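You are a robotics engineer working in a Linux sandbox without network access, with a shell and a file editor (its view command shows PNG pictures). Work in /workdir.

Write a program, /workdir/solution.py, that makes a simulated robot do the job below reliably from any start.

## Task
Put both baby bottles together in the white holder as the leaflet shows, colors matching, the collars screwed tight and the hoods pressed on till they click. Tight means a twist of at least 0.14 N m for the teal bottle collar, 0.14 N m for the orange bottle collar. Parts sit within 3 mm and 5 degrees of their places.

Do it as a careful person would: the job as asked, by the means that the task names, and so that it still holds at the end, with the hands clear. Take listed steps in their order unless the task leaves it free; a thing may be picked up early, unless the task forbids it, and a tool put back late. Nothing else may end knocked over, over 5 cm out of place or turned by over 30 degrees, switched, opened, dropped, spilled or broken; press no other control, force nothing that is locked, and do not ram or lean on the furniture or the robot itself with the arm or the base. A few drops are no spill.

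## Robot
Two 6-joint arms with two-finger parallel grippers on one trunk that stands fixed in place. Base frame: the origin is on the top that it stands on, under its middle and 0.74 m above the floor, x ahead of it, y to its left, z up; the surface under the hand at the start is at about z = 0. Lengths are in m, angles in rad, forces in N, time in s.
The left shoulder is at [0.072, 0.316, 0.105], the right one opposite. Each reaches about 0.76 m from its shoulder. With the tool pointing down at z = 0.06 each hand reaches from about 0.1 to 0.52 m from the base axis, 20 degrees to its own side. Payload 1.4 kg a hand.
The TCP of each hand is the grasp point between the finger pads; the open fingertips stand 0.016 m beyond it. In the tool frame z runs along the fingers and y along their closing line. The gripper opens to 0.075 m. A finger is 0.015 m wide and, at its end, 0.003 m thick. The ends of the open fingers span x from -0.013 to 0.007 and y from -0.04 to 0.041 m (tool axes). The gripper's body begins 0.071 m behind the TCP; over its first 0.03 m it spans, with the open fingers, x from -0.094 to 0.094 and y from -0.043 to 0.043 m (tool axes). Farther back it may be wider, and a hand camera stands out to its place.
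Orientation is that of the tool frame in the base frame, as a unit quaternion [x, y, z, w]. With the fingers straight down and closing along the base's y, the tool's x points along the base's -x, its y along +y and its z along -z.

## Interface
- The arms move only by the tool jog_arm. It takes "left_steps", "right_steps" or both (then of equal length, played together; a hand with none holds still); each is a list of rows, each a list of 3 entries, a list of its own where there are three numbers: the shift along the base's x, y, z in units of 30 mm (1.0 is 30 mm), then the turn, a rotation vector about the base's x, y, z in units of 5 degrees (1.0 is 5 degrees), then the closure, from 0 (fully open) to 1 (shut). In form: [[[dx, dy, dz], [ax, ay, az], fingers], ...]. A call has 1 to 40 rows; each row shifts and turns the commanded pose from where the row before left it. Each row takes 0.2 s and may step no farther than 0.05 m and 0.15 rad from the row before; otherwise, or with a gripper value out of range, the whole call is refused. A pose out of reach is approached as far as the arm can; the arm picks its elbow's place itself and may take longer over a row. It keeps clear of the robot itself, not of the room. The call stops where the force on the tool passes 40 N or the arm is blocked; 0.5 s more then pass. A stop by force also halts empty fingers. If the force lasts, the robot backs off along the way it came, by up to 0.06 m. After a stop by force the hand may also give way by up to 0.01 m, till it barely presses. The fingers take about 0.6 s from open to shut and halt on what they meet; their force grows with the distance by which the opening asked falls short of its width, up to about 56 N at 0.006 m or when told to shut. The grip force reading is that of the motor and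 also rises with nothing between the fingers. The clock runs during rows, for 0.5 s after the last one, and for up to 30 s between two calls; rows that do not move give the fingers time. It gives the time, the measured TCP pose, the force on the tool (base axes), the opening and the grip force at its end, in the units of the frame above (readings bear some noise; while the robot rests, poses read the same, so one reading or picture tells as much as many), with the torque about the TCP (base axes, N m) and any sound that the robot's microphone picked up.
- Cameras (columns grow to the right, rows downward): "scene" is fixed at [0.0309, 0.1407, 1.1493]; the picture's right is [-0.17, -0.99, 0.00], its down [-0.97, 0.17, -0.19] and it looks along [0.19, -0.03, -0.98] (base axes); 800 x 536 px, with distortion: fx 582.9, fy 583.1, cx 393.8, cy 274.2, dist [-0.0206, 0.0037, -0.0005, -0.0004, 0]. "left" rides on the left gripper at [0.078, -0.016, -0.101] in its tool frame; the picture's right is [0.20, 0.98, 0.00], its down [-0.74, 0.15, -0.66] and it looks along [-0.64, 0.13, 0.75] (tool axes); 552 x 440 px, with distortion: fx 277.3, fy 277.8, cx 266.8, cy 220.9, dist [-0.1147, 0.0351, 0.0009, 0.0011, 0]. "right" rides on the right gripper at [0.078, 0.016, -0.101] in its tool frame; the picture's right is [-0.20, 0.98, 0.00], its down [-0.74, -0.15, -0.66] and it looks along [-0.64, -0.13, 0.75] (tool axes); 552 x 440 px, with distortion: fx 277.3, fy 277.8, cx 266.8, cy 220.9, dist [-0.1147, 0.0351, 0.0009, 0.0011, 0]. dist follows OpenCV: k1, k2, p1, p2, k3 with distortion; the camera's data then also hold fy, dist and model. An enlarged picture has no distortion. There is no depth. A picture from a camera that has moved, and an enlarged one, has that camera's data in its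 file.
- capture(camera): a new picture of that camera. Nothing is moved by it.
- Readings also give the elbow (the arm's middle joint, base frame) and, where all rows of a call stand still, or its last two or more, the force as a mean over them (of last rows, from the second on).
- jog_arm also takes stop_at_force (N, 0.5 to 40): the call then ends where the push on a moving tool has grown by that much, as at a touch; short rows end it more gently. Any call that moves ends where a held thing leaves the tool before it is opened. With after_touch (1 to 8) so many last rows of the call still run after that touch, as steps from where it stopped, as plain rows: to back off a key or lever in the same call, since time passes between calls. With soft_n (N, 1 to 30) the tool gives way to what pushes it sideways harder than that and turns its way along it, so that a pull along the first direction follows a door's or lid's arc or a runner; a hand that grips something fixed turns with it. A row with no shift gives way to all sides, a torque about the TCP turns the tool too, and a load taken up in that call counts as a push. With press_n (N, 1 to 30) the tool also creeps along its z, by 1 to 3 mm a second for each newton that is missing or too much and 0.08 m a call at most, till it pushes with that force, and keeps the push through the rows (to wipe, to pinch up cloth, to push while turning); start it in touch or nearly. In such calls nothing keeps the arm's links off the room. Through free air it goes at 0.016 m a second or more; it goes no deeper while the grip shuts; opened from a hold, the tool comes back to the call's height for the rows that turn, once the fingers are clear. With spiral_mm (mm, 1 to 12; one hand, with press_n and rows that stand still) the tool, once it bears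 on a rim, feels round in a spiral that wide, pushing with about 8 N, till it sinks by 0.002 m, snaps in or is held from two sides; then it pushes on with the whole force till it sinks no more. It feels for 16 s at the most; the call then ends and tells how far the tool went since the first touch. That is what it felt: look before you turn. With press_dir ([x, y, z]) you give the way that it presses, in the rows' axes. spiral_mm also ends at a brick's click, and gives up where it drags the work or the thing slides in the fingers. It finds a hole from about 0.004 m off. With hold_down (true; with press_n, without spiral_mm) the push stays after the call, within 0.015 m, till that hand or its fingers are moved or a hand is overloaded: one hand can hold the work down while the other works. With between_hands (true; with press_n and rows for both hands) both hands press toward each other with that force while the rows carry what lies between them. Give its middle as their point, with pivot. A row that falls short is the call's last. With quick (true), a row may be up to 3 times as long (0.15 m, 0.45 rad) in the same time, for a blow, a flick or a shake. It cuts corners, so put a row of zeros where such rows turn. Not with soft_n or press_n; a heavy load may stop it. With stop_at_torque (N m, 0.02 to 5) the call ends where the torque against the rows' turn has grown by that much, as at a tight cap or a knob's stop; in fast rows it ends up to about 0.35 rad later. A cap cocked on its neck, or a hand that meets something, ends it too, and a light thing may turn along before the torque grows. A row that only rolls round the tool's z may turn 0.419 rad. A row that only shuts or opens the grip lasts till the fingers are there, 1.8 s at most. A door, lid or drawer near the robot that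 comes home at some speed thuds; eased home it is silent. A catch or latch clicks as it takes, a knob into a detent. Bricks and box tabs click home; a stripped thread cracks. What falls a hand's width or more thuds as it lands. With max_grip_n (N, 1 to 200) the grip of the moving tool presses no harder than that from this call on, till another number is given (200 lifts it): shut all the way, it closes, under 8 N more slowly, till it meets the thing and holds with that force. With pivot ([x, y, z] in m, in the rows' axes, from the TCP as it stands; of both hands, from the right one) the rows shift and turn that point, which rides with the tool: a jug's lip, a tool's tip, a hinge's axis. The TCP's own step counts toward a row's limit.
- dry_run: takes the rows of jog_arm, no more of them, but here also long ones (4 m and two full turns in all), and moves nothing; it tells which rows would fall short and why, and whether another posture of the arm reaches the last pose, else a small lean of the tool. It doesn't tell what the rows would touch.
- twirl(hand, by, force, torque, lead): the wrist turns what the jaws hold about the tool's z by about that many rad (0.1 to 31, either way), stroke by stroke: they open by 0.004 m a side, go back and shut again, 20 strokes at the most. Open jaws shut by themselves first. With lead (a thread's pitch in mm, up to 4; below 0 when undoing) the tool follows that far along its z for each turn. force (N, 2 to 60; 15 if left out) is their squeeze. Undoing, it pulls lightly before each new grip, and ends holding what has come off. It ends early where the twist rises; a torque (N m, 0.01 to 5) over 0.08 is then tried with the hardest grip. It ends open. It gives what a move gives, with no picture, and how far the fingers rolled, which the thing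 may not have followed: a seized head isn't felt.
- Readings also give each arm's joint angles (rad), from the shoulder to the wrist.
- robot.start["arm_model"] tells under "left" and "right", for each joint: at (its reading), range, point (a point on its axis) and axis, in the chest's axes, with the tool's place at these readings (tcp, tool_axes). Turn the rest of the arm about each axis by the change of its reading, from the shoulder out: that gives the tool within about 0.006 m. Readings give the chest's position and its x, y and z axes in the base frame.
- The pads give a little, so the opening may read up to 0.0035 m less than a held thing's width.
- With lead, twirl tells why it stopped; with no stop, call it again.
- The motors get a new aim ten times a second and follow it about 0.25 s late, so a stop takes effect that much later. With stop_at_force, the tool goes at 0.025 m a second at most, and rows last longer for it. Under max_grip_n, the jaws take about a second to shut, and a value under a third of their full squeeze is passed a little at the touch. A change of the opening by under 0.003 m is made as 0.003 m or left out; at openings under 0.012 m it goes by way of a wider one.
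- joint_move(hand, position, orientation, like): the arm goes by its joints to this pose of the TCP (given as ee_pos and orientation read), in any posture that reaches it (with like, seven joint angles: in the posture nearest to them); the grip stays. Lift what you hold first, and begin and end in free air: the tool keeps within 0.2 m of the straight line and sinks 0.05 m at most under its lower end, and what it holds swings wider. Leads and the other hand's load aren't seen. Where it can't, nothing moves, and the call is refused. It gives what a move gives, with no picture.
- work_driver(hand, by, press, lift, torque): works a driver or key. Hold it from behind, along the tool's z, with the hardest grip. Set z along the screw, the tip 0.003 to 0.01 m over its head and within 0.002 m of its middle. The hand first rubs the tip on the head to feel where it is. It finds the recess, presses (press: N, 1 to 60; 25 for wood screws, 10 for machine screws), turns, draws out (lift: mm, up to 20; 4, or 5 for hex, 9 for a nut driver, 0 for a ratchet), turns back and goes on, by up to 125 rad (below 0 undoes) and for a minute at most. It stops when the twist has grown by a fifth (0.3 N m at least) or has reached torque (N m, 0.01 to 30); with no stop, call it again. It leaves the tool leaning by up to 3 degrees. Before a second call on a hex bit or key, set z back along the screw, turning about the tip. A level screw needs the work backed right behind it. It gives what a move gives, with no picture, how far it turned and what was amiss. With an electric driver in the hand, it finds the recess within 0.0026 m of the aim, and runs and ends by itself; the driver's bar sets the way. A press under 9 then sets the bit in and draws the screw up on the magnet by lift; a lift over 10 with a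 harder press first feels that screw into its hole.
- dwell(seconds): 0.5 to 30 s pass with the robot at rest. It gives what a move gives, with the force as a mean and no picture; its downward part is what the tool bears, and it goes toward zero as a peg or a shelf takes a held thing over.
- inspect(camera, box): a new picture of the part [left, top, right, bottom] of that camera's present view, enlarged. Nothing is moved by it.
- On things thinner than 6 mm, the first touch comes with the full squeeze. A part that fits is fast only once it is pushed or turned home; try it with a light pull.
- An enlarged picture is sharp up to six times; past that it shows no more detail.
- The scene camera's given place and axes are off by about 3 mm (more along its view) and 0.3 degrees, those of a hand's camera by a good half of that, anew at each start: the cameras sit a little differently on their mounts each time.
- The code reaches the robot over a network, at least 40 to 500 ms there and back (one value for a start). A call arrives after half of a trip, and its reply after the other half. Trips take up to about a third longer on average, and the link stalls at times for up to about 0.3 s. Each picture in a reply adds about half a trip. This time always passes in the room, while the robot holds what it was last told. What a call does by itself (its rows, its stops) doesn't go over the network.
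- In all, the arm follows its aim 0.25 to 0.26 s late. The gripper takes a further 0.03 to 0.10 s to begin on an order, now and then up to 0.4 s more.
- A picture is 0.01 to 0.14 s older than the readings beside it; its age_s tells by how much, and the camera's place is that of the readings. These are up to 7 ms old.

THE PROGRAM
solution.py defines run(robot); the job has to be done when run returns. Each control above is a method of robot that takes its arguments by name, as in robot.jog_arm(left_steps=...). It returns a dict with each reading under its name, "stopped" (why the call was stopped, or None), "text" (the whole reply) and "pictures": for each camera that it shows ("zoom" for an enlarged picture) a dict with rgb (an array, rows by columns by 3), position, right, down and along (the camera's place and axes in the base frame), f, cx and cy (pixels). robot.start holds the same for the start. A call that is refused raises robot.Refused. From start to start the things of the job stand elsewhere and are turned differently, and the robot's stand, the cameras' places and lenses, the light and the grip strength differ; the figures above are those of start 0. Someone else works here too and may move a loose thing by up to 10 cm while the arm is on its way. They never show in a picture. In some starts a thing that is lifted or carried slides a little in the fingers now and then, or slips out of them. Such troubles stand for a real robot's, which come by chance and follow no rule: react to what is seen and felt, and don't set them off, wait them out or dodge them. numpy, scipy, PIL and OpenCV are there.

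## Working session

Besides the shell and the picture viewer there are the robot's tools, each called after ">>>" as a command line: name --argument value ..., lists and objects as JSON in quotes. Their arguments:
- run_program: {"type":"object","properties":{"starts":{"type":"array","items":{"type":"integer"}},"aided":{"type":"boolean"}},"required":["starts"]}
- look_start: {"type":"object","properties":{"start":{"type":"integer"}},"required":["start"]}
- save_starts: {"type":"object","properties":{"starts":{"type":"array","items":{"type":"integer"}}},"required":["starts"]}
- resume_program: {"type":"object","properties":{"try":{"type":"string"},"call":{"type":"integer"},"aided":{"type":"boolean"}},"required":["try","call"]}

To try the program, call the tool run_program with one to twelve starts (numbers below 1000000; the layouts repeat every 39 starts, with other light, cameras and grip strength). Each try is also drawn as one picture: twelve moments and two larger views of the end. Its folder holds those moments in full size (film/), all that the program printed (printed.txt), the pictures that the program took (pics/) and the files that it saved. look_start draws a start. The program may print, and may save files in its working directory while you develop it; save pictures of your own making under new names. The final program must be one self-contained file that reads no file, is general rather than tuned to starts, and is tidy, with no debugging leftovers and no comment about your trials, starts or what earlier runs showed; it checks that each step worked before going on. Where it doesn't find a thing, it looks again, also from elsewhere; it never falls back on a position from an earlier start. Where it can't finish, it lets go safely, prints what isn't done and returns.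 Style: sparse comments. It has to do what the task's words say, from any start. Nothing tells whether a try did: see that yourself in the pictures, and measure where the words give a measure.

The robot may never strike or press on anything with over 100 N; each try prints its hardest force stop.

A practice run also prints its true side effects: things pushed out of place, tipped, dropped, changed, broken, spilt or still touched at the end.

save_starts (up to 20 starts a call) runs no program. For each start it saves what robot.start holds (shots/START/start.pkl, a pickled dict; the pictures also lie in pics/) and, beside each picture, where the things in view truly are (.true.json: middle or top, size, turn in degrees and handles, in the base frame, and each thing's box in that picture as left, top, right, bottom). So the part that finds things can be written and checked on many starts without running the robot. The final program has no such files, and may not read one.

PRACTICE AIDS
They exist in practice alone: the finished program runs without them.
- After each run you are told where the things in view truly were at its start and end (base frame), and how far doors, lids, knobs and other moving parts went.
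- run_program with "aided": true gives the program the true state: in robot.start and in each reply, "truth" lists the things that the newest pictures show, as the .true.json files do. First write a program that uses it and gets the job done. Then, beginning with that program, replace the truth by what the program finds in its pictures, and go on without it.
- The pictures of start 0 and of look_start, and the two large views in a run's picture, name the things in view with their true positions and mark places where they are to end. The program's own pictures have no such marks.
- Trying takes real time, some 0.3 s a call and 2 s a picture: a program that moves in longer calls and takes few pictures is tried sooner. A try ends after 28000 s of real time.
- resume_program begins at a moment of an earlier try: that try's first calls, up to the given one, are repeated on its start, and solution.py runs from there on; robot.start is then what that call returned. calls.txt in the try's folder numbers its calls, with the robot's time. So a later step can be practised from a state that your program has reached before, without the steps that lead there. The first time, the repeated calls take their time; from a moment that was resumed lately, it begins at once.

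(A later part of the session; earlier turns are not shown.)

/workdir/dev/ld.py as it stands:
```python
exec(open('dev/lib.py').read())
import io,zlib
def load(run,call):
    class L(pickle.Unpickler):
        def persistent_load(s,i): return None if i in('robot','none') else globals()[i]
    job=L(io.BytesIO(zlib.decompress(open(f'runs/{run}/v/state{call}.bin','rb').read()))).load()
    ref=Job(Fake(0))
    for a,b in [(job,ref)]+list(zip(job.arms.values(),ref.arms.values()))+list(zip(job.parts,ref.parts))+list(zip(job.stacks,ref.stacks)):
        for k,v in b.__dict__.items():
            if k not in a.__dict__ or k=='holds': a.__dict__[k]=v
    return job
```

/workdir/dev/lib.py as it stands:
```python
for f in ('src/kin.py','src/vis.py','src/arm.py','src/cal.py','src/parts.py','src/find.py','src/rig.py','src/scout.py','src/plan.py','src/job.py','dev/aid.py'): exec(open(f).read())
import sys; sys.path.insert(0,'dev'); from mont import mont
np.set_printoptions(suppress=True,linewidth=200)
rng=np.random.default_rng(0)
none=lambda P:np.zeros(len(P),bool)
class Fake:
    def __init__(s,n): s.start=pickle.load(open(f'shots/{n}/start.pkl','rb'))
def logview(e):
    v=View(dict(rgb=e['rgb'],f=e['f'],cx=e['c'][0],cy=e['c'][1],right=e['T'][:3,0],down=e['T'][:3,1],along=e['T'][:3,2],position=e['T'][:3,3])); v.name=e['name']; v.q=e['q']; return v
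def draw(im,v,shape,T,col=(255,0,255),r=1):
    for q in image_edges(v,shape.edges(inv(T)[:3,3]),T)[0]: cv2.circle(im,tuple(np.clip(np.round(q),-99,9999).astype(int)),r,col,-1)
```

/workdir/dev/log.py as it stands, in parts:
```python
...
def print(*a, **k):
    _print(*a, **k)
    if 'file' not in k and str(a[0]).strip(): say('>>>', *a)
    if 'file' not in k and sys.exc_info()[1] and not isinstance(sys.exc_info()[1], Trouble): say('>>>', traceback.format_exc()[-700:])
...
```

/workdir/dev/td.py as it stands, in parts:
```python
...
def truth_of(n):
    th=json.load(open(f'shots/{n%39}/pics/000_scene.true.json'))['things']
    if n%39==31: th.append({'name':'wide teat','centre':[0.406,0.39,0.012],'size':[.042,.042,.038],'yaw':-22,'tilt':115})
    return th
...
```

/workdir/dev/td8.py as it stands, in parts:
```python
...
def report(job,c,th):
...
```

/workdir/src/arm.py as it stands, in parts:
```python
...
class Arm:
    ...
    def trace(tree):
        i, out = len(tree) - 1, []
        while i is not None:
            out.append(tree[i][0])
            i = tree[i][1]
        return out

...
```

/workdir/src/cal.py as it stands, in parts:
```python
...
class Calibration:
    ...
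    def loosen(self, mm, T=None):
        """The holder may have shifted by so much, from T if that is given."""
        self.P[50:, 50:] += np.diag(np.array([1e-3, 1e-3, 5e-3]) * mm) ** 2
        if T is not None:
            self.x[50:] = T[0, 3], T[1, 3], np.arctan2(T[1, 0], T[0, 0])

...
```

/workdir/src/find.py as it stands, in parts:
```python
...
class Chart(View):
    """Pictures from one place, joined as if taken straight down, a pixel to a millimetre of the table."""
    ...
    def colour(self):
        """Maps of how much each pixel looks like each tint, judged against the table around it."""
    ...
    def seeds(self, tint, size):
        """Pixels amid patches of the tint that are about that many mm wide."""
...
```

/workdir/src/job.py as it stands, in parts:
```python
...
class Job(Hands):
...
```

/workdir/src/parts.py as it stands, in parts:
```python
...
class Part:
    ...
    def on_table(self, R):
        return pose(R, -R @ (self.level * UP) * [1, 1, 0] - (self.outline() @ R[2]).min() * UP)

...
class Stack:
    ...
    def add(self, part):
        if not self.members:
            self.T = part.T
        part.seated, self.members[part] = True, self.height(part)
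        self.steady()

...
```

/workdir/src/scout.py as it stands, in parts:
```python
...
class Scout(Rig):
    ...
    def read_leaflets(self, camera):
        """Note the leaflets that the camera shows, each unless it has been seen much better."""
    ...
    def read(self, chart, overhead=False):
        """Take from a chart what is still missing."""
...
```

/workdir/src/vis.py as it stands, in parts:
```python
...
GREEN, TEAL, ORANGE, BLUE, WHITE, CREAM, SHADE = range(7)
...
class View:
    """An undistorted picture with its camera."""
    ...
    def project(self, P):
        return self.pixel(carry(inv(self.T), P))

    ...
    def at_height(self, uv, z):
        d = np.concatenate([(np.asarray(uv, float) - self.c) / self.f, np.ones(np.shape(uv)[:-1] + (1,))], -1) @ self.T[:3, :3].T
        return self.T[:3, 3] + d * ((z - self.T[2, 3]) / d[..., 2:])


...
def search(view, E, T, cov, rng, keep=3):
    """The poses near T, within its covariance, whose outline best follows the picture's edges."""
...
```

View /tmp/m.png

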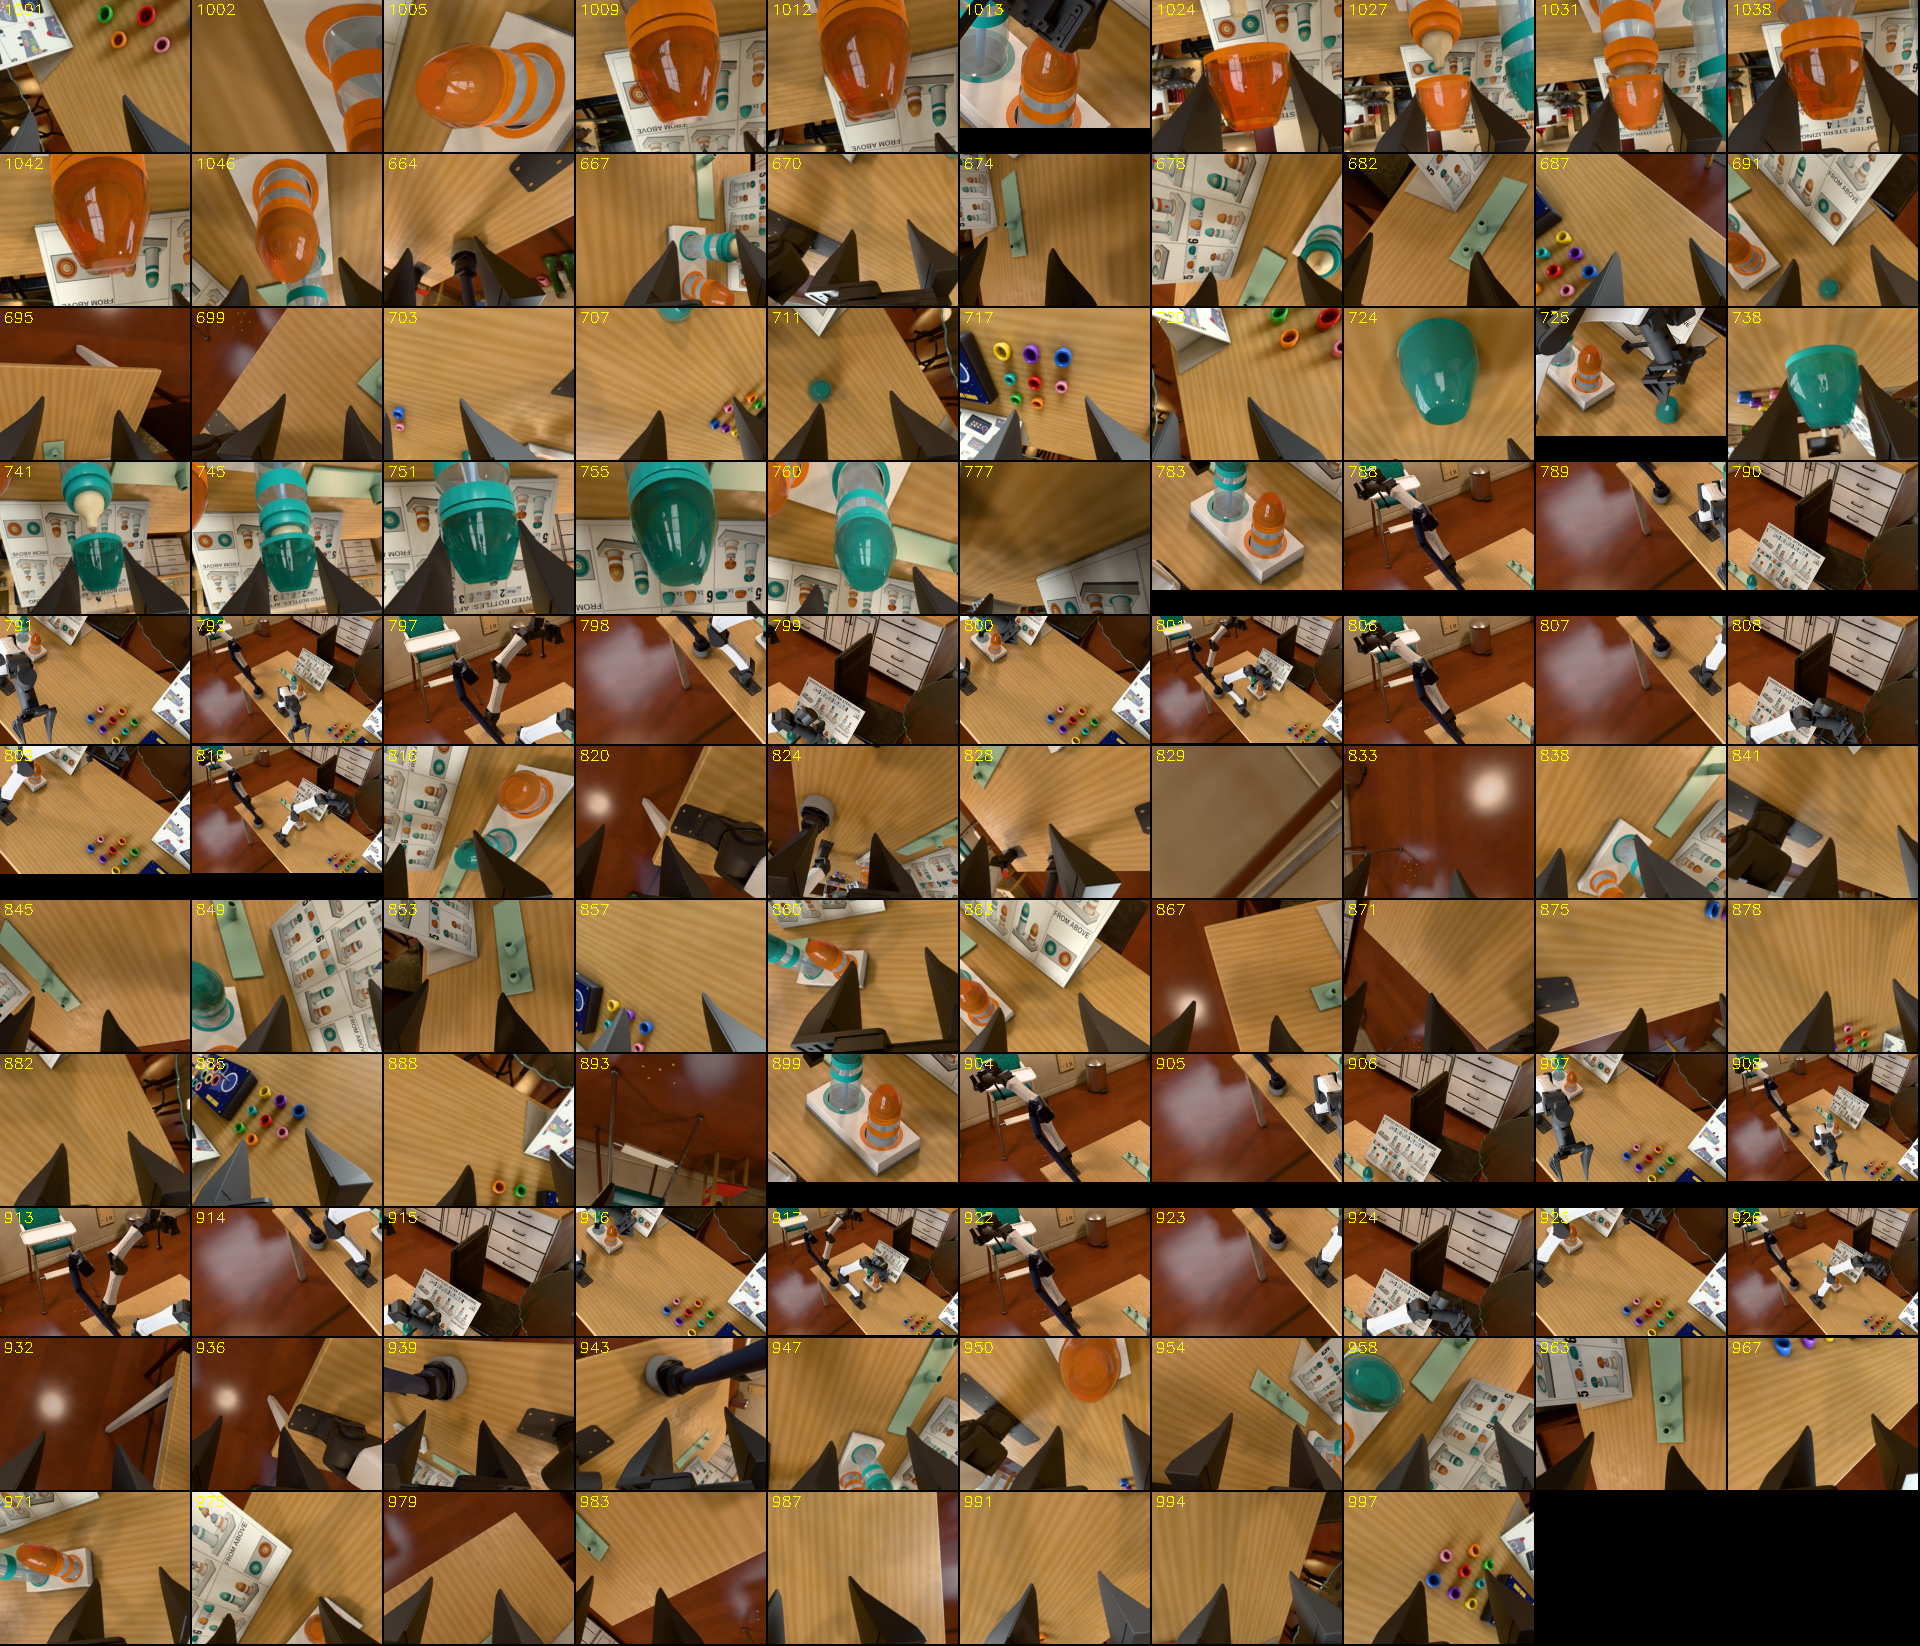

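```bash
cd /workdir && cat dev/log.py | head -120; cat tsall; ls runs/039_start139; grep -l "hood does not sit" runs/*/printed.txt
```

```text
import sys, io, os, pickle, time, traceback, base64, zlib
np.set_printoptions(suppress=True, linewidth=200)
TR = open('trace.txt', 'w'); os.makedirs('v', exist_ok=True)
G = dict(calls=0, depth=0, view=0, truth={}, job=None, im=None)
TN = {'tall bottle': 'tall baby bottle', 'short bottle': 'short baby bottle', 'tall vent': 'long vent tube', 'short vent': 'short vent tube', 'teat': 'wide teat'}
def tname(name): return TN.get(name) or name.replace(' ', ' bottle ')
def say(*a):
    print('%4d %4.0f %s' % (G['calls'], G['job'].now['t'] if G['job'] else 0, ' ' * G['depth']) + ' '.join(map(str, a)), file=TR, flush=True)
def mm(v): return '(%s)' % ','.join('%.0f' % (1000 * x) for x in v)
def mm1(v): return '(%s)' % ','.join('%.1f' % (1000 * x) for x in v)
def short(a):
    if isinstance(a, Part): return a.name
    if isinstance(a, Stack): return a.colour + '-stack'
    if isinstance(a, Plan): return short((a.score, a.arm, a.lean, a.relay)) + ' w%s' % (a.hold and a.hold[2])
    if isinstance(a, Arm): return a.side[0].upper()
    if isinstance(a, (float, np.floating)): return '%.2f' % a
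    if isinstance(a, (bool, np.bool_, int, str)) or a is None: return str(a)
    if isinstance(a, np.ndarray) and a.shape == (4, 4): return mm(a[:3, 3])
    if isinstance(a, np.ndarray) and a.shape == (3,): return mm(a)
    if isinstance(a, np.ndarray) and a.ndim == 1: return '[%d]' % len(a)
    if isinstance(a, (tuple, list)) and len(a) < 6: return ' '.join(map(short, a))
    return '_'
def off(job, body):
    part = body if isinstance(body, Part) else next(iter(body.members), None)
    if part is None or part.T is None: return '-'
    T = job.where(part); mid = carry(T, [0, 0, part.shape.height / 2]); tilt = np.degrees(np.arccos(T[2, 2].clip(-1, 1)))
    s = '%s t%.0f' % (mm(mid), tilt)
    c = G['truth'].get(tname(part.name))
    if c:
        o = min(c, key=lambda o: np.linalg.norm(o['centre'] - mid)); s += ' err%s T%d' % (mm(mid - o['centre']), o['tilt'])
    if part.hand is not None:
        s += ' in%s %.0f' % (mm1(carry(part.T, part.level * UP)), np.degrees(np.arctan2(part.T[0, 2], -part.T[2, 2])))
    return s
def flush_view():
    if G['im'] is not None:
        im = G['im']; k = min(1, 640 / max(im.shape[:2]))
        cv2.imwrite('v/%03d.jpg' % G['view'], cv2.resize(im, None, fx=k, fy=k, interpolation=cv2.INTER_AREA)[..., ::-1]); G['im'] = None
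def around(cls, name):
    def deco(f):
        old = getattr(cls, name); setattr(cls, name, lambda self, *a, **k: f(old, self, *a, **k))
    return deco
@around(Rig, 'call')
def _(old, self, control, **k):
    G['job'] = self; r = old(self, control, **k); G['calls'] += 1
    if r.get('pictures') and r.get('truth'):
        for n in {o['name'] for o in r['truth']}: G['truth'][n] = [o for o in r['truth'] if o['name'] == n]
    if r.get('stopped') or r.get('heard'): say('!!', r.get('stopped'), r.get('heard'))
    return r
@around(Rig, 'picture')
def _(old, self, *a, **k):
    flush_view(); v = old(self, *a, **k); G['view'] += 1; G['im'] = v.rgb.copy(); v.number = G['view']; return v
@around(Rig, 'fit')
def _(old, self, view, shape, T, cov, target=None):
    f = old(self, view, shape, T, cov, target); G['fits'] = G.get('fits', '') + ' q%.2f/%.2f' % (f.quality, f.seen)
    if G['im'] is not None and G['im'].shape == view.rgb.shape:
        E = f.visible(f.T)[0]
        if len(E):
            for q in image_edges(view, E, f.T)[0]: cv2.circle(G['im'], tuple(np.clip(np.round(q), -99, 9999).astype(int).tolist()), 1, (255, 0, 255) if f.quality > 0.4 else (255, 0, 0), -1)
    return f
@around(Rig, 'see')
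def _(old, self, view, body, *a, **k):
    G['fits'] = ''; r = old(self, view, body, *a, **k); say('see', short(body), 'v%d' % view.number, view.name[0], r, G['fits'], off(self, body)); return r
@around(Rig, 'see_holder')
def _(old, self, view, *a):
    G['fits'] = ''; r = old(self, view, *a); h = self.cal.holder()[:3, 3]; o = G['truth'].get('bottle holder')
    say('holder v%d' % view.number, view.name[0], r, G['fits'], 's%.0f' % getattr(self.cal, 'surprise', 0), mm(h[:2]), 'err' + mm(h[:2] - o[0]['centre'][:2]) if o else ''); return r
@around(Rig, 'fingers')
def _(old, self, arm, opening, *a, **k):
    old(self, arm, opening, *a, **k)
    if opening == 0 and a[0] < 25: say('shut %.1f' % (1000 * arm.opening))
@around(Rig, 'lower')
def _(old, self, arm, T):
    r = old(self, arm, T); say('lower', r, mm1(self.tool(arm)[:3, 3] - T[:3, 3]), np.round(self.now[arm.side + '_force'])); return r
@around(Scout, 'read')
def _(old, self, chart, *a, **k):
    before, n, t = self.missing(), len(self.guesses), time.process_time(); rgb = chart.rgb.copy()
    G['charts'] = G.get('charts', 0) + 1
    cv2.imwrite('v/chart%d.jpg' % G['charts'], rgb[..., ::-1], [cv2.IMWRITE_JPEG_QUALITY, 97]); np.savez_compressed('v/chart%d' % G['charts'], eye=chart.T[:3, 3], known=np.packbits(chart.known))
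    old(self, chart, *a, **k)
    say('read chart%d %.0fs' % (G['charts'], time.process_time() - t), ' '.join('%s%.2f' % (k[0], v) for k, v in self.shares.items()), 'others', len(self.others), 'missing:', [p.name for p in self.missing()], 'guess:', [s.name + mm(s.T[:2, 3]) for s in self.guesses[n:]])
    for p in before:
        if p.T is not None: say(' +', p.name, off(self, p))
@around(Scout, 'read_leaflets')
def _(old, self, camera):
    old(self, camera); o = G['truth'].get('leaflet')
    say('leaflets', camera, ['%.2f%s' % (w, mm(carry(T, [0.0965, 0, 0])[:2])) for w, T in self.leaflets], mm(o[0]['centre'][:2]) if o else '')
class Saver(pickle.Pickler):
    def persistent_id(self, o):
        if isinstance(o, type) and globals().get(o.__name__) is o: return o.__name__
        if o is G['job'].robot: return 'robot'
        if isinstance(o, np.ndarray) and o.size > 200000 and not any(o is getattr(G['job'].table, k, None) for k in ('table', 'near', 'known')): return 'none'
def save_state(job):
    b = io.BytesIO(); now = job.now; job.now = {k: v for k, v in now.items() if k != 'pictures'}
    job.lens = {k: v for k, v in job.lens.items()}; Saver(b).dump(job); job.now = now; open('v/state%d.bin' % G['calls'], 'wb').write(zlib.compress(b.getvalue(), 1))
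def load_state(robot, data, calls):
    class Loader(pickle.Unpickler):
        def persistent_load(self, i): return robot if i == 'robot' else None if i == 'none' else globals()[i]
    job = Loader(io.BytesIO(zlib.decompress(base64.b64decode(data)))).load(); job.now = {**job.now, **robot.start}; G['calls'] = calls
    fresh = [Stack('orange', ORANGE, 'short', Holder.HOLE, 90), Stack('teal', TEAL, 'tall', -Holder.HOLE, 140)]
    for a, b in list(zip(job.parts, [p for s in fresh for p in s.parts])) + list(zip(job.stacks, fresh)):
        for k, v in b.__dict__.items():
            if k not in a.__dict__ or k == 'holds': a.__dict__[k] = v
    [a.__dict__.setdefault(k, v) for s, a in job.arms.items() for k, v in Arm(s).__dict__.items()]; job.__dict__.setdefault('missed', []); job.__dict__.setdefault('astray', False)
    return job
def traced(name, keep=False):
    cls = next(c for c in Job.__mro__ if name in c.__dict__)
    @around(cls, name)
    def _(old, self, *a, **k):
        G['job'] = self
        if keep: save_state(self)
        if name != 'advance': say(name, *map(short, a)); G['depth'] += 1
        try:
            r = old(self, *a, **k)
            if r is not None and name != 'advance' and short(r) != '_': say('->', short(r))
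            return r
        finally: G['depth'] -= name != 'advance'
for _n in 'overview peer calibrate plan take set_down set_aside place sits sweep screw stiffest press'.split(): traced(_n)
@around(Job, 'stroke')
#!/bin/sh
cd /workdir; export OMP_NUM_THREADS=1; python dev/ts.py 0 & python dev/ts.py 1; wait
python - <<'F'
import pickle,numpy as np
R=pickle.load(open('/tmp/s0.pkl','rb'))+pickle.load(open('/tmp/s1.pkl','rb'))
for j,k in enumerate(['bottle','vent','teat','collar','hood']):
    for there in (True,False):
        q=sorted(r[2] for r in R if r[0]==j and r[1]==there)
        if q: print(k,there,len(q),np.round(q[:5] if there else q[-5:],2),'median %.2f'%np.median(q))
F
calls.txt
film.png
printed.txt
solution.py
trace.txt
v
runs/037_start118/printed.txt
runs/039_start131/printed.txt
runs/045_start152/printed.txt
```

```bash
cd /workdir && grep -h "sits" runs/039_start139/trace.txt | head -12 | cut -c1-200; grep -n -A8 "sits.*orange hood" runs/039_start139/trace.txt | cut -c1-220 | head -40
```

```text
 208  517 sits L short bottle orange-stack
 242  562 sits L tall bottle teal-stack
 275  610 sits L tall vent teal-stack
 310  659 sits L short vent orange-stack
 343  704 sits L teat orange-stack
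 376  747 sits L teat teal-stack
 410  796 sits R orange collar orange-stack
 496  975 sits L teal collar teal-stack
 586 1181 sits R orange hood orange-stack
 636 1254 sits L teal hood teal-stack
279: 586 1181 sits R orange hood orange-stack
280- 588 1183  see orange-stack v133 r True  q0.90/0.23 (296,174,51) t0 err(-1,-1,0) T0
281- 588 1183  see orange hood v133 r True  q0.76/1.00 q0.63/1.00 (297,175,121) t1 err(-1,-0,-0) T0
282- 588 1183  -> True
283- 588 1183 press orange-stack
284- 588 1183  stiffest orange-stack orange hood
285- 588 1183   -> L 0.26 1.22
286- 593 1195  see orange-stack v134 l True  q0.68/0.83 q0.69/0.83 (296,174,51) t0 err(-1,-1,0) T0
287- 599 1203  !! None snap
```

```bash
cd /workdir && python - <<'E'
import glob,re
rows=[]
for f in sorted(glob.glob('runs/03[4-9]*/trace.txt')):
    L=open(f).read().split('\n')
    for i,l in enumerate(L):
        if re.search(r'sits . \w+ hood',l):
            out=[]
            for m in L[i+1:i+12]:
                if 'see' in m and 'hood' in m:
                    g=re.search(r'(True|False|None) +(.*?) \(.*?\) t(\d+)( err\S+ T\d+)?',m); out.append('%s %s t%s%s'%(g[1][0],g[2],g[3],g[4] or ''))
                if '->' in m: out.append(m.split('->')[1]); break
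            rows.append((f.split('/')[1],l.split()[4],out))
print(len(rows))
for r in rows:
    if len(r[2])>2: print(r)
import numpy as np
for c in ('orange','teal'):
    t=[int(re.search(r' t(\d+)',r[2][0])[1]) for r in rows if r[1]==c and r[2][0][0]=='T']; print(c,np.bincount(t))
E
```

```text
70
('037_start118', 'orange', ['T q0.67/1.00 q0.73/1.00 t7 err(11,1,-3) T0', 'T q0.69/0.88 q0.85/0.82 t1 err(4,1,1) T0', ' False'])
('039_start131', 'teal', ['T q0.70/0.90 q0.71/0.68 t1 err(-1,1,-4) T0', 'T q0.39/0.96 q0.51/0.93 t6 err(-4,1,-13) T0', ' False'])
('039_start131', 'teal', ['T q0.86/0.67 q0.94/0.67 t1 err(7,2,-2) T0', 'T q0.46/1.00 q0.52/0.98 t1 err(-1,1,-3) T0', ' True'])
('039_start136', 'orange', ['T q0.65/1.00 q0.73/1.00 t5 err(10,1,-3) T0', 'T q0.75/1.00 q0.72/1.00 t0 err(4,-3,1) T0', ' True'])
orange [16 17  0  0  0  1  0  1]
teal [ 8 27]
```

```bash
cd /workdir && sed -i 's/sorted(glob.glob(f.runs\/{run}\/pics\/\*.png.))/sorted(glob.glob(f"runs\/{run}\/pics\/*.png"), key=lambda f: int(os.path.basename(f).split("_")[0]))/' pv && grep -n sorted pv && ls runs/045_start153/pics/*scene.png | sed 's/.*\///' | tr '\n' ' '; ./pv 045_start153 12 160 80 720
```

```text
7:for f in sorted(glob.glob(f"runs/{run}/pics/*.png"), key=lambda f: int(os.path.basename(f).split("_")[0])):
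000_scene.png 015_scene.png 085_scene.png 096_scene.png 105_scene.png 266_scene.png 274_scene.png 282_scene.png 636_scene.png 644_scene.png 653_scene.png 690_scene.png 698_scene.png 707_scene.png 887_scene.png 895_scene.png 
```

View /tmp/m.png

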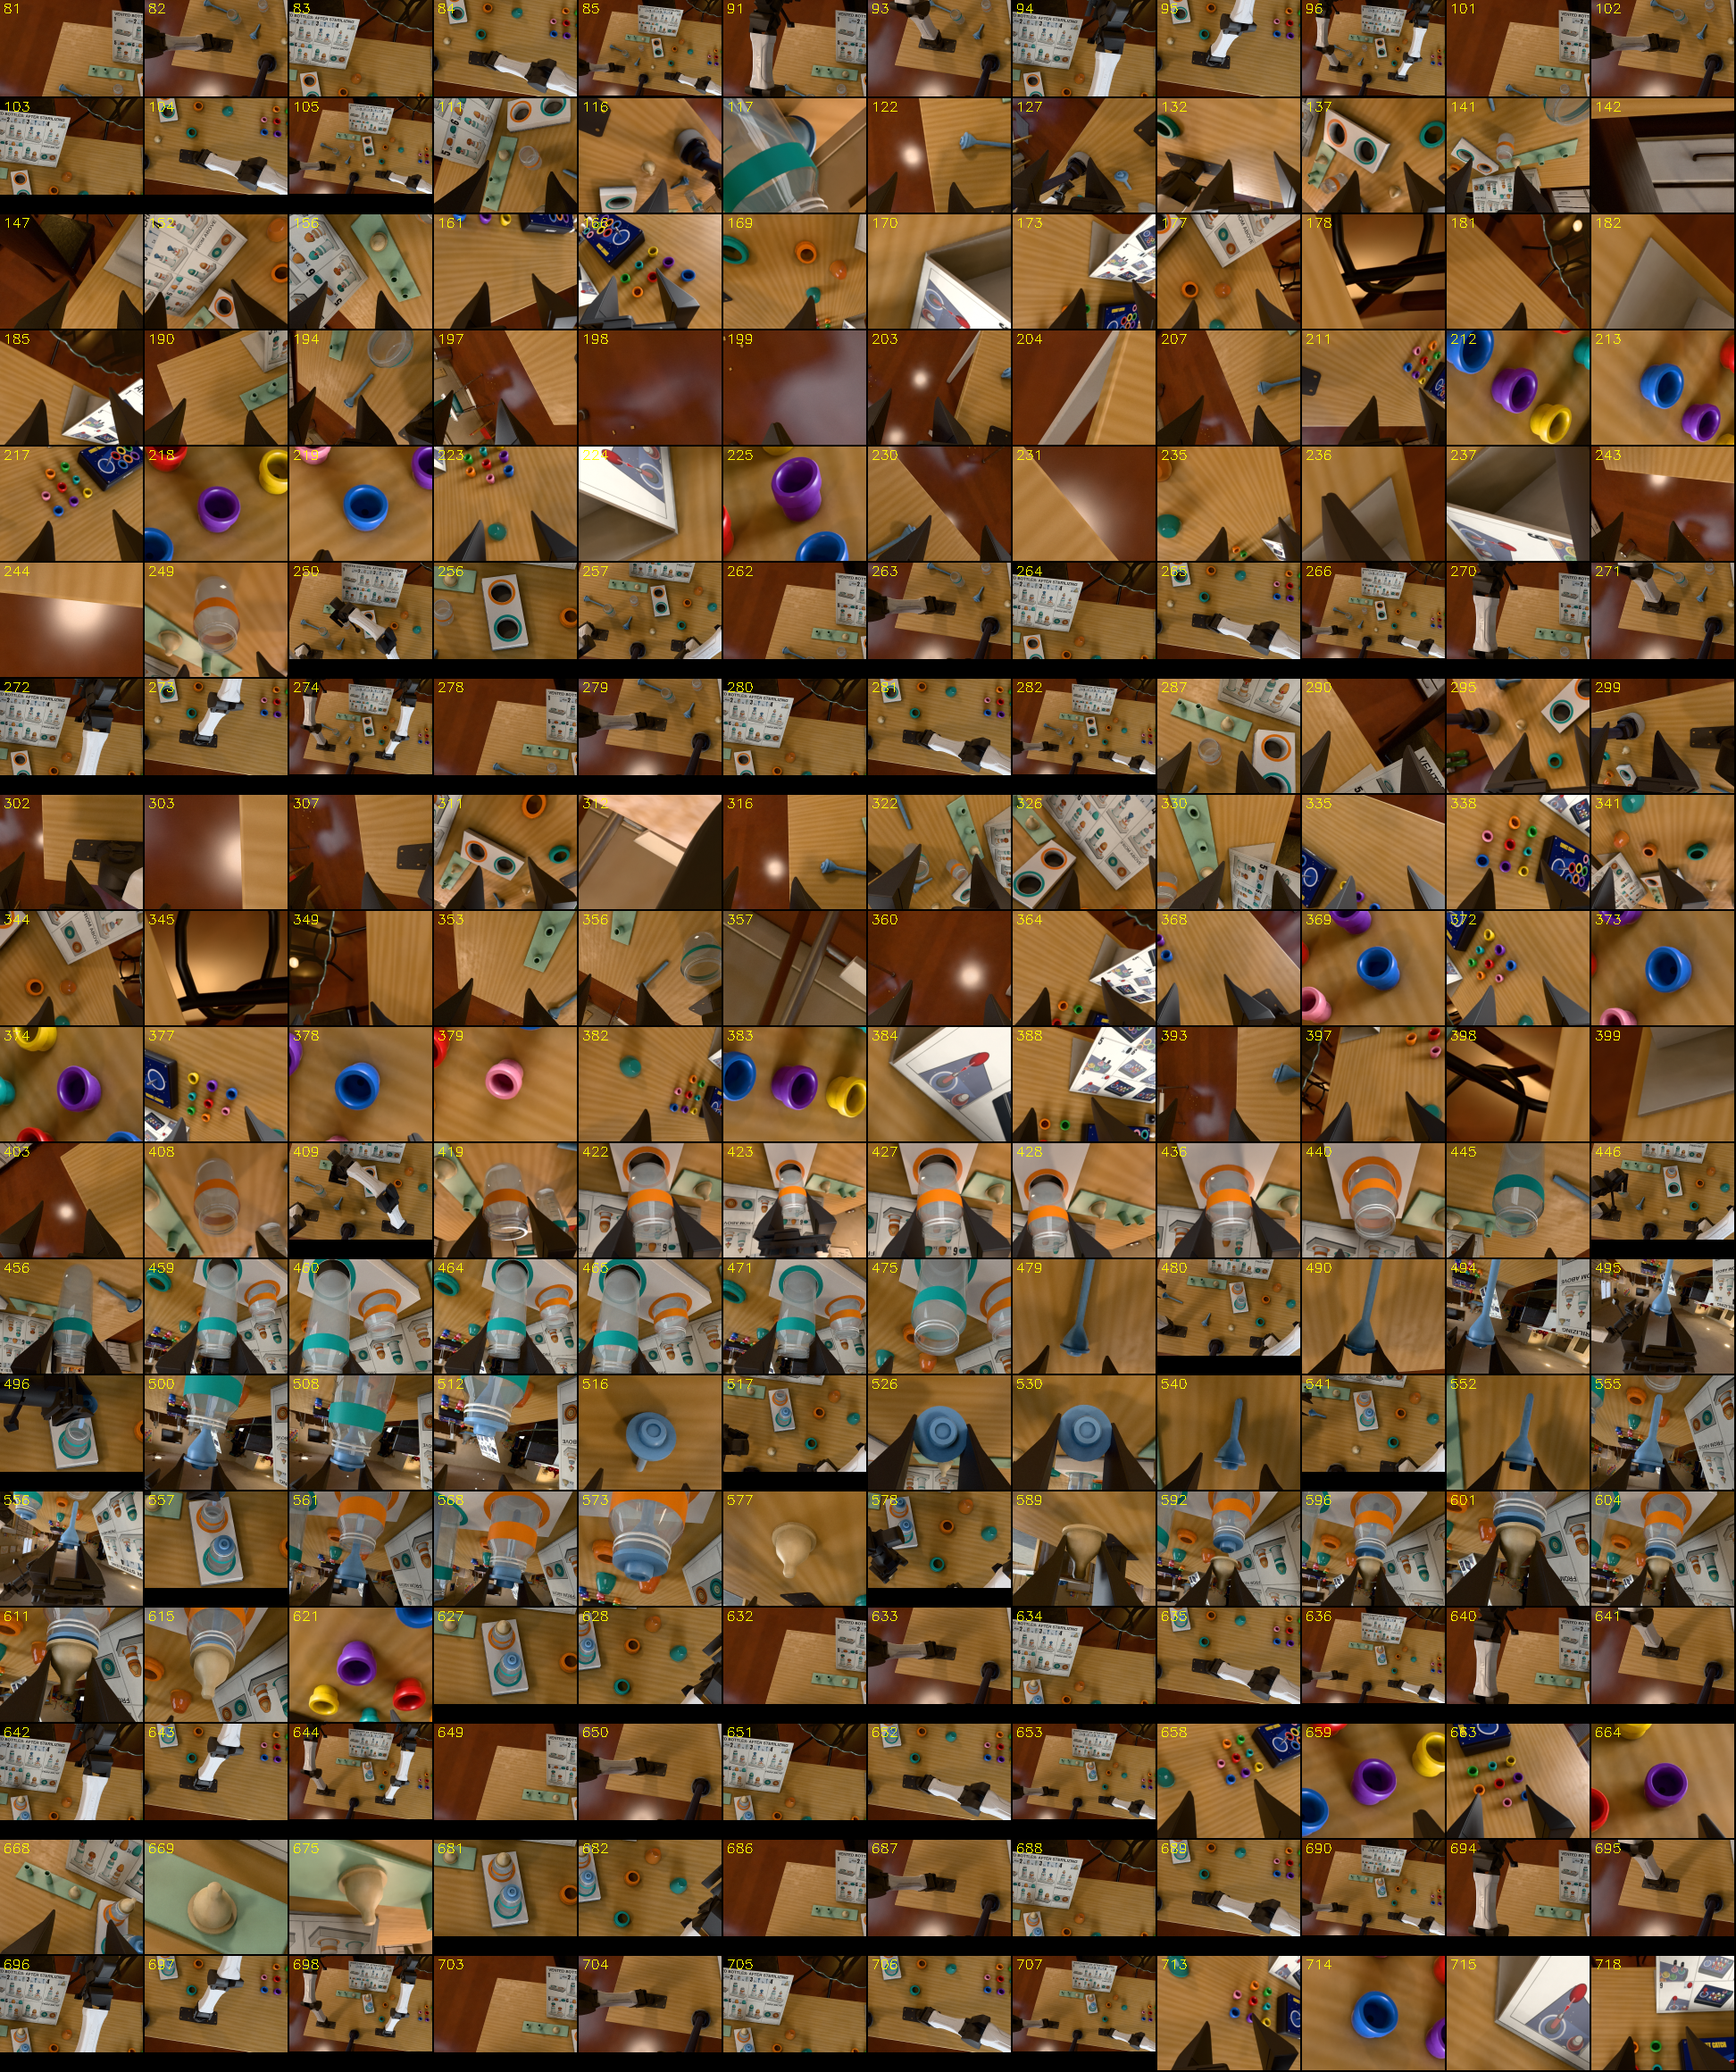

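```bash
cd /workdir && cat tcall; sed -n 1,80p dev/tc.py; cat runs/045_start153/pics/083_zoom.json
```

```text
#!/bin/sh
cd /workdir; export OMP_NUM_THREADS=1
python dev/tc.py 0 2 "$@" > /tmp/c0 2>&1 & python dev/tc.py 1 2 "$@" > /tmp/c1 2>&1; wait; cat /tmp/c0 /tmp/c1 | sort -n | sed 's/ pegs. cl[0-9]*//' | cut -c1-170
# first overviews of past runs: python dev/tc.py PART OF  (prints what is wrong)
exec(open('dev/td8.py').read().split('\nif __name__')[0]); exec(open('dev/lc.py').read().split('\n',1)[1])
import glob,re
def cases():
    out={}
    for run in sorted(glob.glob('runs/0*_start*')):
        if not os.path.exists(run+'/v/chart2.npz') or 'STATE = ' in open(run+'/solution.py').read(): continue
        T=open(run+'/trace.txt').read(); T=T[T.find('calibrate R'):]; T=re.split('peer|plan ',T)[0]
        ks=re.findall(r'read chart(\d+)',T)
        if ks: out[int(run.split('start')[1])]=(run[5:],int(ks[-1]))
    return sorted(out.items())
def prepared(n,run,k):
    job=Job(Fake(n%39)); c=lchart(run,k); th=truth_of(n); job.calibrated=True
    h=next(o for o in th if o['name']=='bottle holder'); job.try_holder=lambda cam,T,plain:(job.cal.loosen(1,T),setattr(job,'holder_found',True),True)[-1]
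    job.tool=lambda arm:np.eye(4)
    return job,c,th
if 'tc.py' in sys.argv[0]:
    only=[int(a) for a in sys.argv[3:]]
    for n,(run,k) in cases()[int(sys.argv[1])::int(sys.argv[2])]:
        if only and n not in only: continue
        job,c,th=prepared(n,run,k); job.read(c,True); print(n,report(job,c,th),flush=True)
{"position": [-0.0165, -0.057, 1.0797], "right": [0.135, -0.9908, 0.0], "down": [-0.9463, -0.1289, -0.2964], "along": [0.2936, 0.04, -0.9551], "f": 1101.9, "cx": 33.1, "cy": 516.6, "age_s": 0.094}
```

```bash
cd /workdir && sed -n 1,60p dev/td8.py; cat dev/lc.py; ls runs/039_start139/v | head -5; ls shots | wc -l; ls shots/36 shots/36/pics 2>/dev/null
```

```text
exec(open('dev/td.py').read().split("if __name__")[0])
NAMES={'tall bottle':'tall baby bottle','short bottle':'short baby bottle','tall vent':'long vent tube','short vent':'short vent tube','teat':'wide teat'}
tname=lambda p:NAMES.get(p.name) or p.name.replace(' ',' bottle ')
def report(job,c,th):
    s=' '.join('%s%.2f'%(k[0],v) for k,v in job.shares.items())+' pegs%d cl%d'%(len(job.pegs),len(job.others))
    def err(name,T,h):
        mid=carry(T,[0,0,h/2]); o=min([o for o in th if o['name']==name],key=lambda o:np.linalg.norm(o['centre']-mid))
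        return 1000*np.linalg.norm(o['centre']-mid),abs(min(o['tilt'],180-o['tilt'])-np.degrees(np.arccos(abs(T[2,2]).clip(0,1)))) if T[2,2]>-.9 else 180
    for p in job.parts:
        nm=p.name[0]+p.kind[:2]
        if p.T is None:
            vis=min(c.known[tuple(np.clip(c.project(carry(truthT(o),p.outline())).astype(int),0,[1899,999]).T[::-1])].mean() for o in th if o['name']==tname(p))
            g=[err(tname(p),x.T,p.shape.height) for x in job.guesses if x.name==p.name]
            s+=' %s:%s'%(nm,'MISS' if vis>.85 else 'hid')+''.join('?(%.0f,%.0f)'%e for e in g)
        else:
            d,a=err(tname(p),p.T,p.shape.height)
            if d>18 or a>15: s+=' %s!BAD(%.0f,%.0f)'%(nm,d,a)
    return s
if __name__=='__main__':
  for n in map(int,sys.argv[1:]):
    t0=time.time(); job,c=chart(n); job.calibrated=True; job.read(c,True); print(n,report(job,c,truth_of(n)),'%.0fs'%(time.time()-t0),flush=True)
    for b in job.others:
        P=carry(b.T,np.array([[x,y,0] for x,y in((-1,-1),(-1,1),(1,1),(1,-1))])*b.half); cv2.polylines(c.rgb,[c.project(P*[1,1,0]).astype(np.int32)],True,(255,0,255),2)
    for p in job.parts:
        if p.T is not None: draw(c.rgb,c,p.shape,inv(c.T)@p.T,(0,255,255))
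    cv2.imwrite('/tmp/d%d.png'%n,cv2.resize(c.rgb[150:,50:1850],None,fx=.5,fy=.5,interpolation=cv2.INTER_AREA)[...,::-1])
exec(open('dev/ld.py').read())
def lchart(run,k):
    z=np.load(f'runs/{run}/v/chart{k}.npz'); c=Chart('scene',z['eye']); c.rgb=cv2.imread(f'runs/{run}/v/chart{k}.jpg')[...,::-1].copy()
    c.known=np.unpackbits(z['known'])[:1900*1000].reshape(1000,1900).astype(bool); c.colour(); return c
001.jpg
002.jpg
003.jpg
004.jpg
005.jpg
59
shots/36:
pics
start.pkl

shots/36/pics:
000_left.json
000_left.png
000_left.true.json
000_right.json
000_right.png
000_right.true.json
000_scene.json
000_scene.png
000_scene.true.json
```

```bash
cd /workdir && cat dev/td.py | head -40; cat dev/ld.py | head -30; cat > dev/rc.py <<'E'
# rebuild the overview chart of a clean run from its pictures: rchart(run, [picture numbers])
exec(open('dev/td8.py').read().split('\nif __name__')[0])
import json,glob
def pic(run,n):
    f=glob.glob(f'runs/{run}/pics/{n:03d}_*.png')[0]; d=json.load(open(f[:-3]+'json')); d['rgb']=cv2.imread(f)[...,::-1].copy(); return View(d)
def rchart(run,ns,balls=np.zeros((0,4))):
    c=None
    for n in ns:
        v=pic(run,n); c=c or Chart('scene',v.T[:3,3]); c.add(v,balls)
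    return c
E
cat > /tmp/t.py <<'E'
exec(open('dev/rc.py').read())
c=rchart('045_start153',[81,82,83,84]); c.colour()
u,v=c.project(np.array([0.409,0.067,0.02])).astype(int); s=np.s_[v-90:v+90,u-240:u+120]
ims=[c.rgb[s][...,::-1]]+[cv2.cvtColor((m[s]*255).astype(np.uint8),8) for m in (c.maps[CREAM],c.maps[GREEN],c.busy)]
cv2.imwrite('/tmp/m.png',cv2.resize(np.vstack([np.hstack(ims[:2]),np.hstack(ims[2:])]),None,fx=2,fy=2))
S=c.at_height(c.seeds(CREAM,42),0.012); S=np.array([p for p in S if c.on_table(p)]); print(np.round(S[:14],3))
E
OMP_NUM_THREADS=1 python /tmp/t.py
```

```text
exec(open('dev/lib.py').read())
import json,os
def armballs(job,grow=0.02):
    out=[]
    for a in job.arms.values():
        C,r=a.balls(job.joints(a)); out.append(np.c_[C,r+grow])
    return np.vstack(out)
def truth_of(n):
    th=json.load(open(f'shots/{n%39}/pics/000_scene.true.json'))['things']
    if n%39==31: th.append({'name':'wide teat','centre':[0.406,0.39,0.012],'size':[.042,.042,.038],'yaw':-22,'tilt':115})
    return th
def chart(n):
    if n<39:
        job=Job(Fake(n)); v=job.lens['scene']; c=Chart('scene',v.T[:3,3]); c.add(v,armballs(job))
    else:
        L=pickle.load(open(f'tiles/{n}.pkl','rb')); job=Job(Fake(n%39)); c=Chart('scene',L[0]['T'][:3,3])
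        for e in L: c.add(logview(e),e['balls']+[0,0,0,.02])
    c.colour(); return job,c
if __name__=='__main__':
    ims=[]
    for n in map(int,sys.argv[1:]):
        job,c=chart(n); m=c.maps
        im=sum(m[t][...,None]*np.array(col) for t,col in((TEAL,(0,160,160)),(ORANGE,(255,110,0)),(BLUE,(0,0,255)),(GREEN,(0,200,0)),(WHITE,(110,110,110)),(CREAM,(130,0,60))))
        ims.append(cv2.resize(np.hstack([c.rgb[100:,50:1850],np.clip(im,0,255).astype(np.uint8)[100:,50:1850]]),None,fx=.5,fy=.5,interpolation=cv2.INTER_AREA))
    cv2.imwrite('/tmp/m.png',np.vstack(ims)[...,::-1])
exec(open('dev/lib.py').read())
import io,zlib
def load(run,call):
    class L(pickle.Unpickler):
        def persistent_load(s,i): return None if i in('robot','none') else globals()[i]
    job=L(io.BytesIO(zlib.decompress(open(f'runs/{run}/v/state{call}.bin','rb').read()))).load()
    ref=Job(Fake(0))
    for a,b in [(job,ref)]+list(zip(job.arms.values(),ref.arms.values()))+list(zip(job.parts,ref.parts))+list(zip(job.stacks,ref.stacks)):
        for k,v in b.__dict__.items():
            if k not in a.__dict__ or k=='holds': a.__dict__[k]=v
    return job
[[ 0.131 -0.075  0.012]
 [ 0.317  0.075  0.012]
 [ 0.242  0.237  0.012]
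 [ 0.412  0.067  0.012]
 [-0.047  0.542  0.012]
 [ 0.206  0.194  0.012]
 [ 0.242 -0.087  0.012]
 [ 0.511 -0.273  0.012]
 [ 0.056  0.542  0.012]
 [ 0.333 -0.063  0.012]
 [ 0.511  0.119  0.012]
 [ 0.261 -0.158  0.012]
 [ 0.016 -0.728  0.012]
 [-0.047 -0.554  0.012]]
```

View /tmp/m.png

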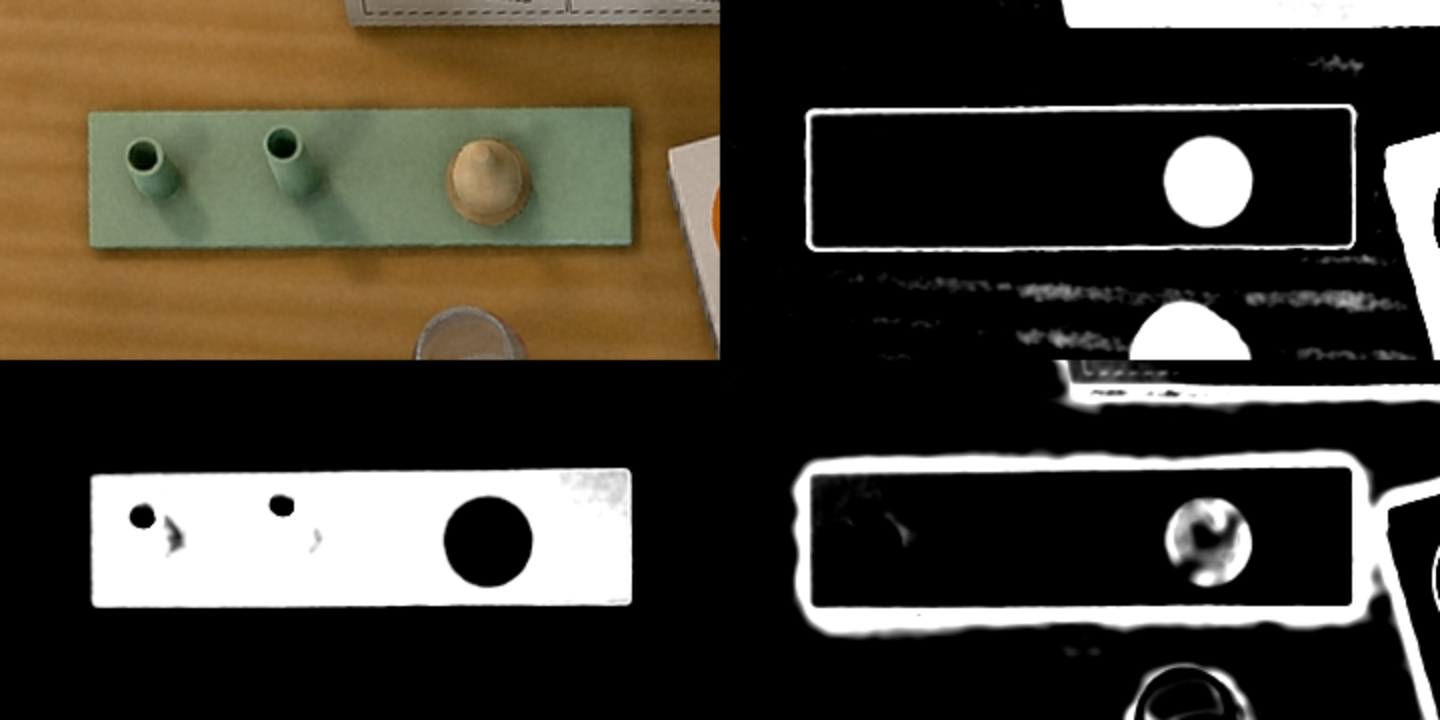

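```bash
cd /workdir && cat > /tmp/t.py <<'E'
exec(open('dev/rc.py').read())
n=153; run='045_start153'
job=Job(Fake(n%39)); th=truth_of(n); job.calibrated=True
c=rchart(run,[81,82,83,84])
job.try_holder=lambda cam,T,plain:(job.cal.loosen(1,T),setattr(job,'holder_found',True),True)[-1]
job.tool=lambda arm:np.eye(4)
job.picture=lambda cam,box=None:(lambda v:(setattr(v,'name','scene'),setattr(v,'q',None),v)[-1])(pic(run,85))
job.read_leaflets('scene'); print([(round(w,2),np.round(T[:2,3],3)) for w,T in job.leaflets])
old=Chart.match
def match(self,shape,tint,*a,**k):
    r=old(self,shape,tint,*a,**k)
    if tint==CREAM: print([(round(s,2),round(l),round(v,2),np.round(T[:3,3],3)) for s,l,v,T in r]); cv2.imwrite('/tmp/m.png',cv2.resize((self.rgb*(0.3+0.7*self.sure[...,None])).astype(np.uint8)[200:,300:1700,::-1],None,fx=.8,fy=.8))
    return r
Chart.match=match
job.read(c,True); print(report(job,c,th))
E
OMP_NUM_THREADS=1 python /tmp/t.py
```

```text
[(np.float64(1.74), array([ 0.493, -0.075]))]
[(np.float64(0.94), 51, np.float64(1.0), array([ 0.132, -0.076,  0.   ])), (np.float64(0.86), 51, np.float64(1.0), array([ 0.31 ,  0.069, -0.   ])), (np.float64(0.64), 51, np.float64(1.0), array([0.212, 0.2  , 0.   ])), (np.float64(0.52), 53, np.float64(1.0), array([ 0.419,  0.062, -0.   ]))]
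[(np.float64(0.77), 60, np.float64(1.0), array([ 0.126, -0.071,  0.02 ])), (np.float64(0.65), 59, np.float64(1.0), array([0.297, 0.059, 0.02 ])), (np.float64(0.6), 58, np.float64(1.0), array([0.197, 0.199, 0.02 ])), (np.float64(0.46), 61, np.float64(1.0), array([0.397, 0.06 , 0.02 ]))]
h1.00 s0.95 pegs2 cl13 tte:MISS?(13,0)
```

```bash
cd /workdir && ./pv 045_start153 8 240 664 830
```

```text
(no output)
```

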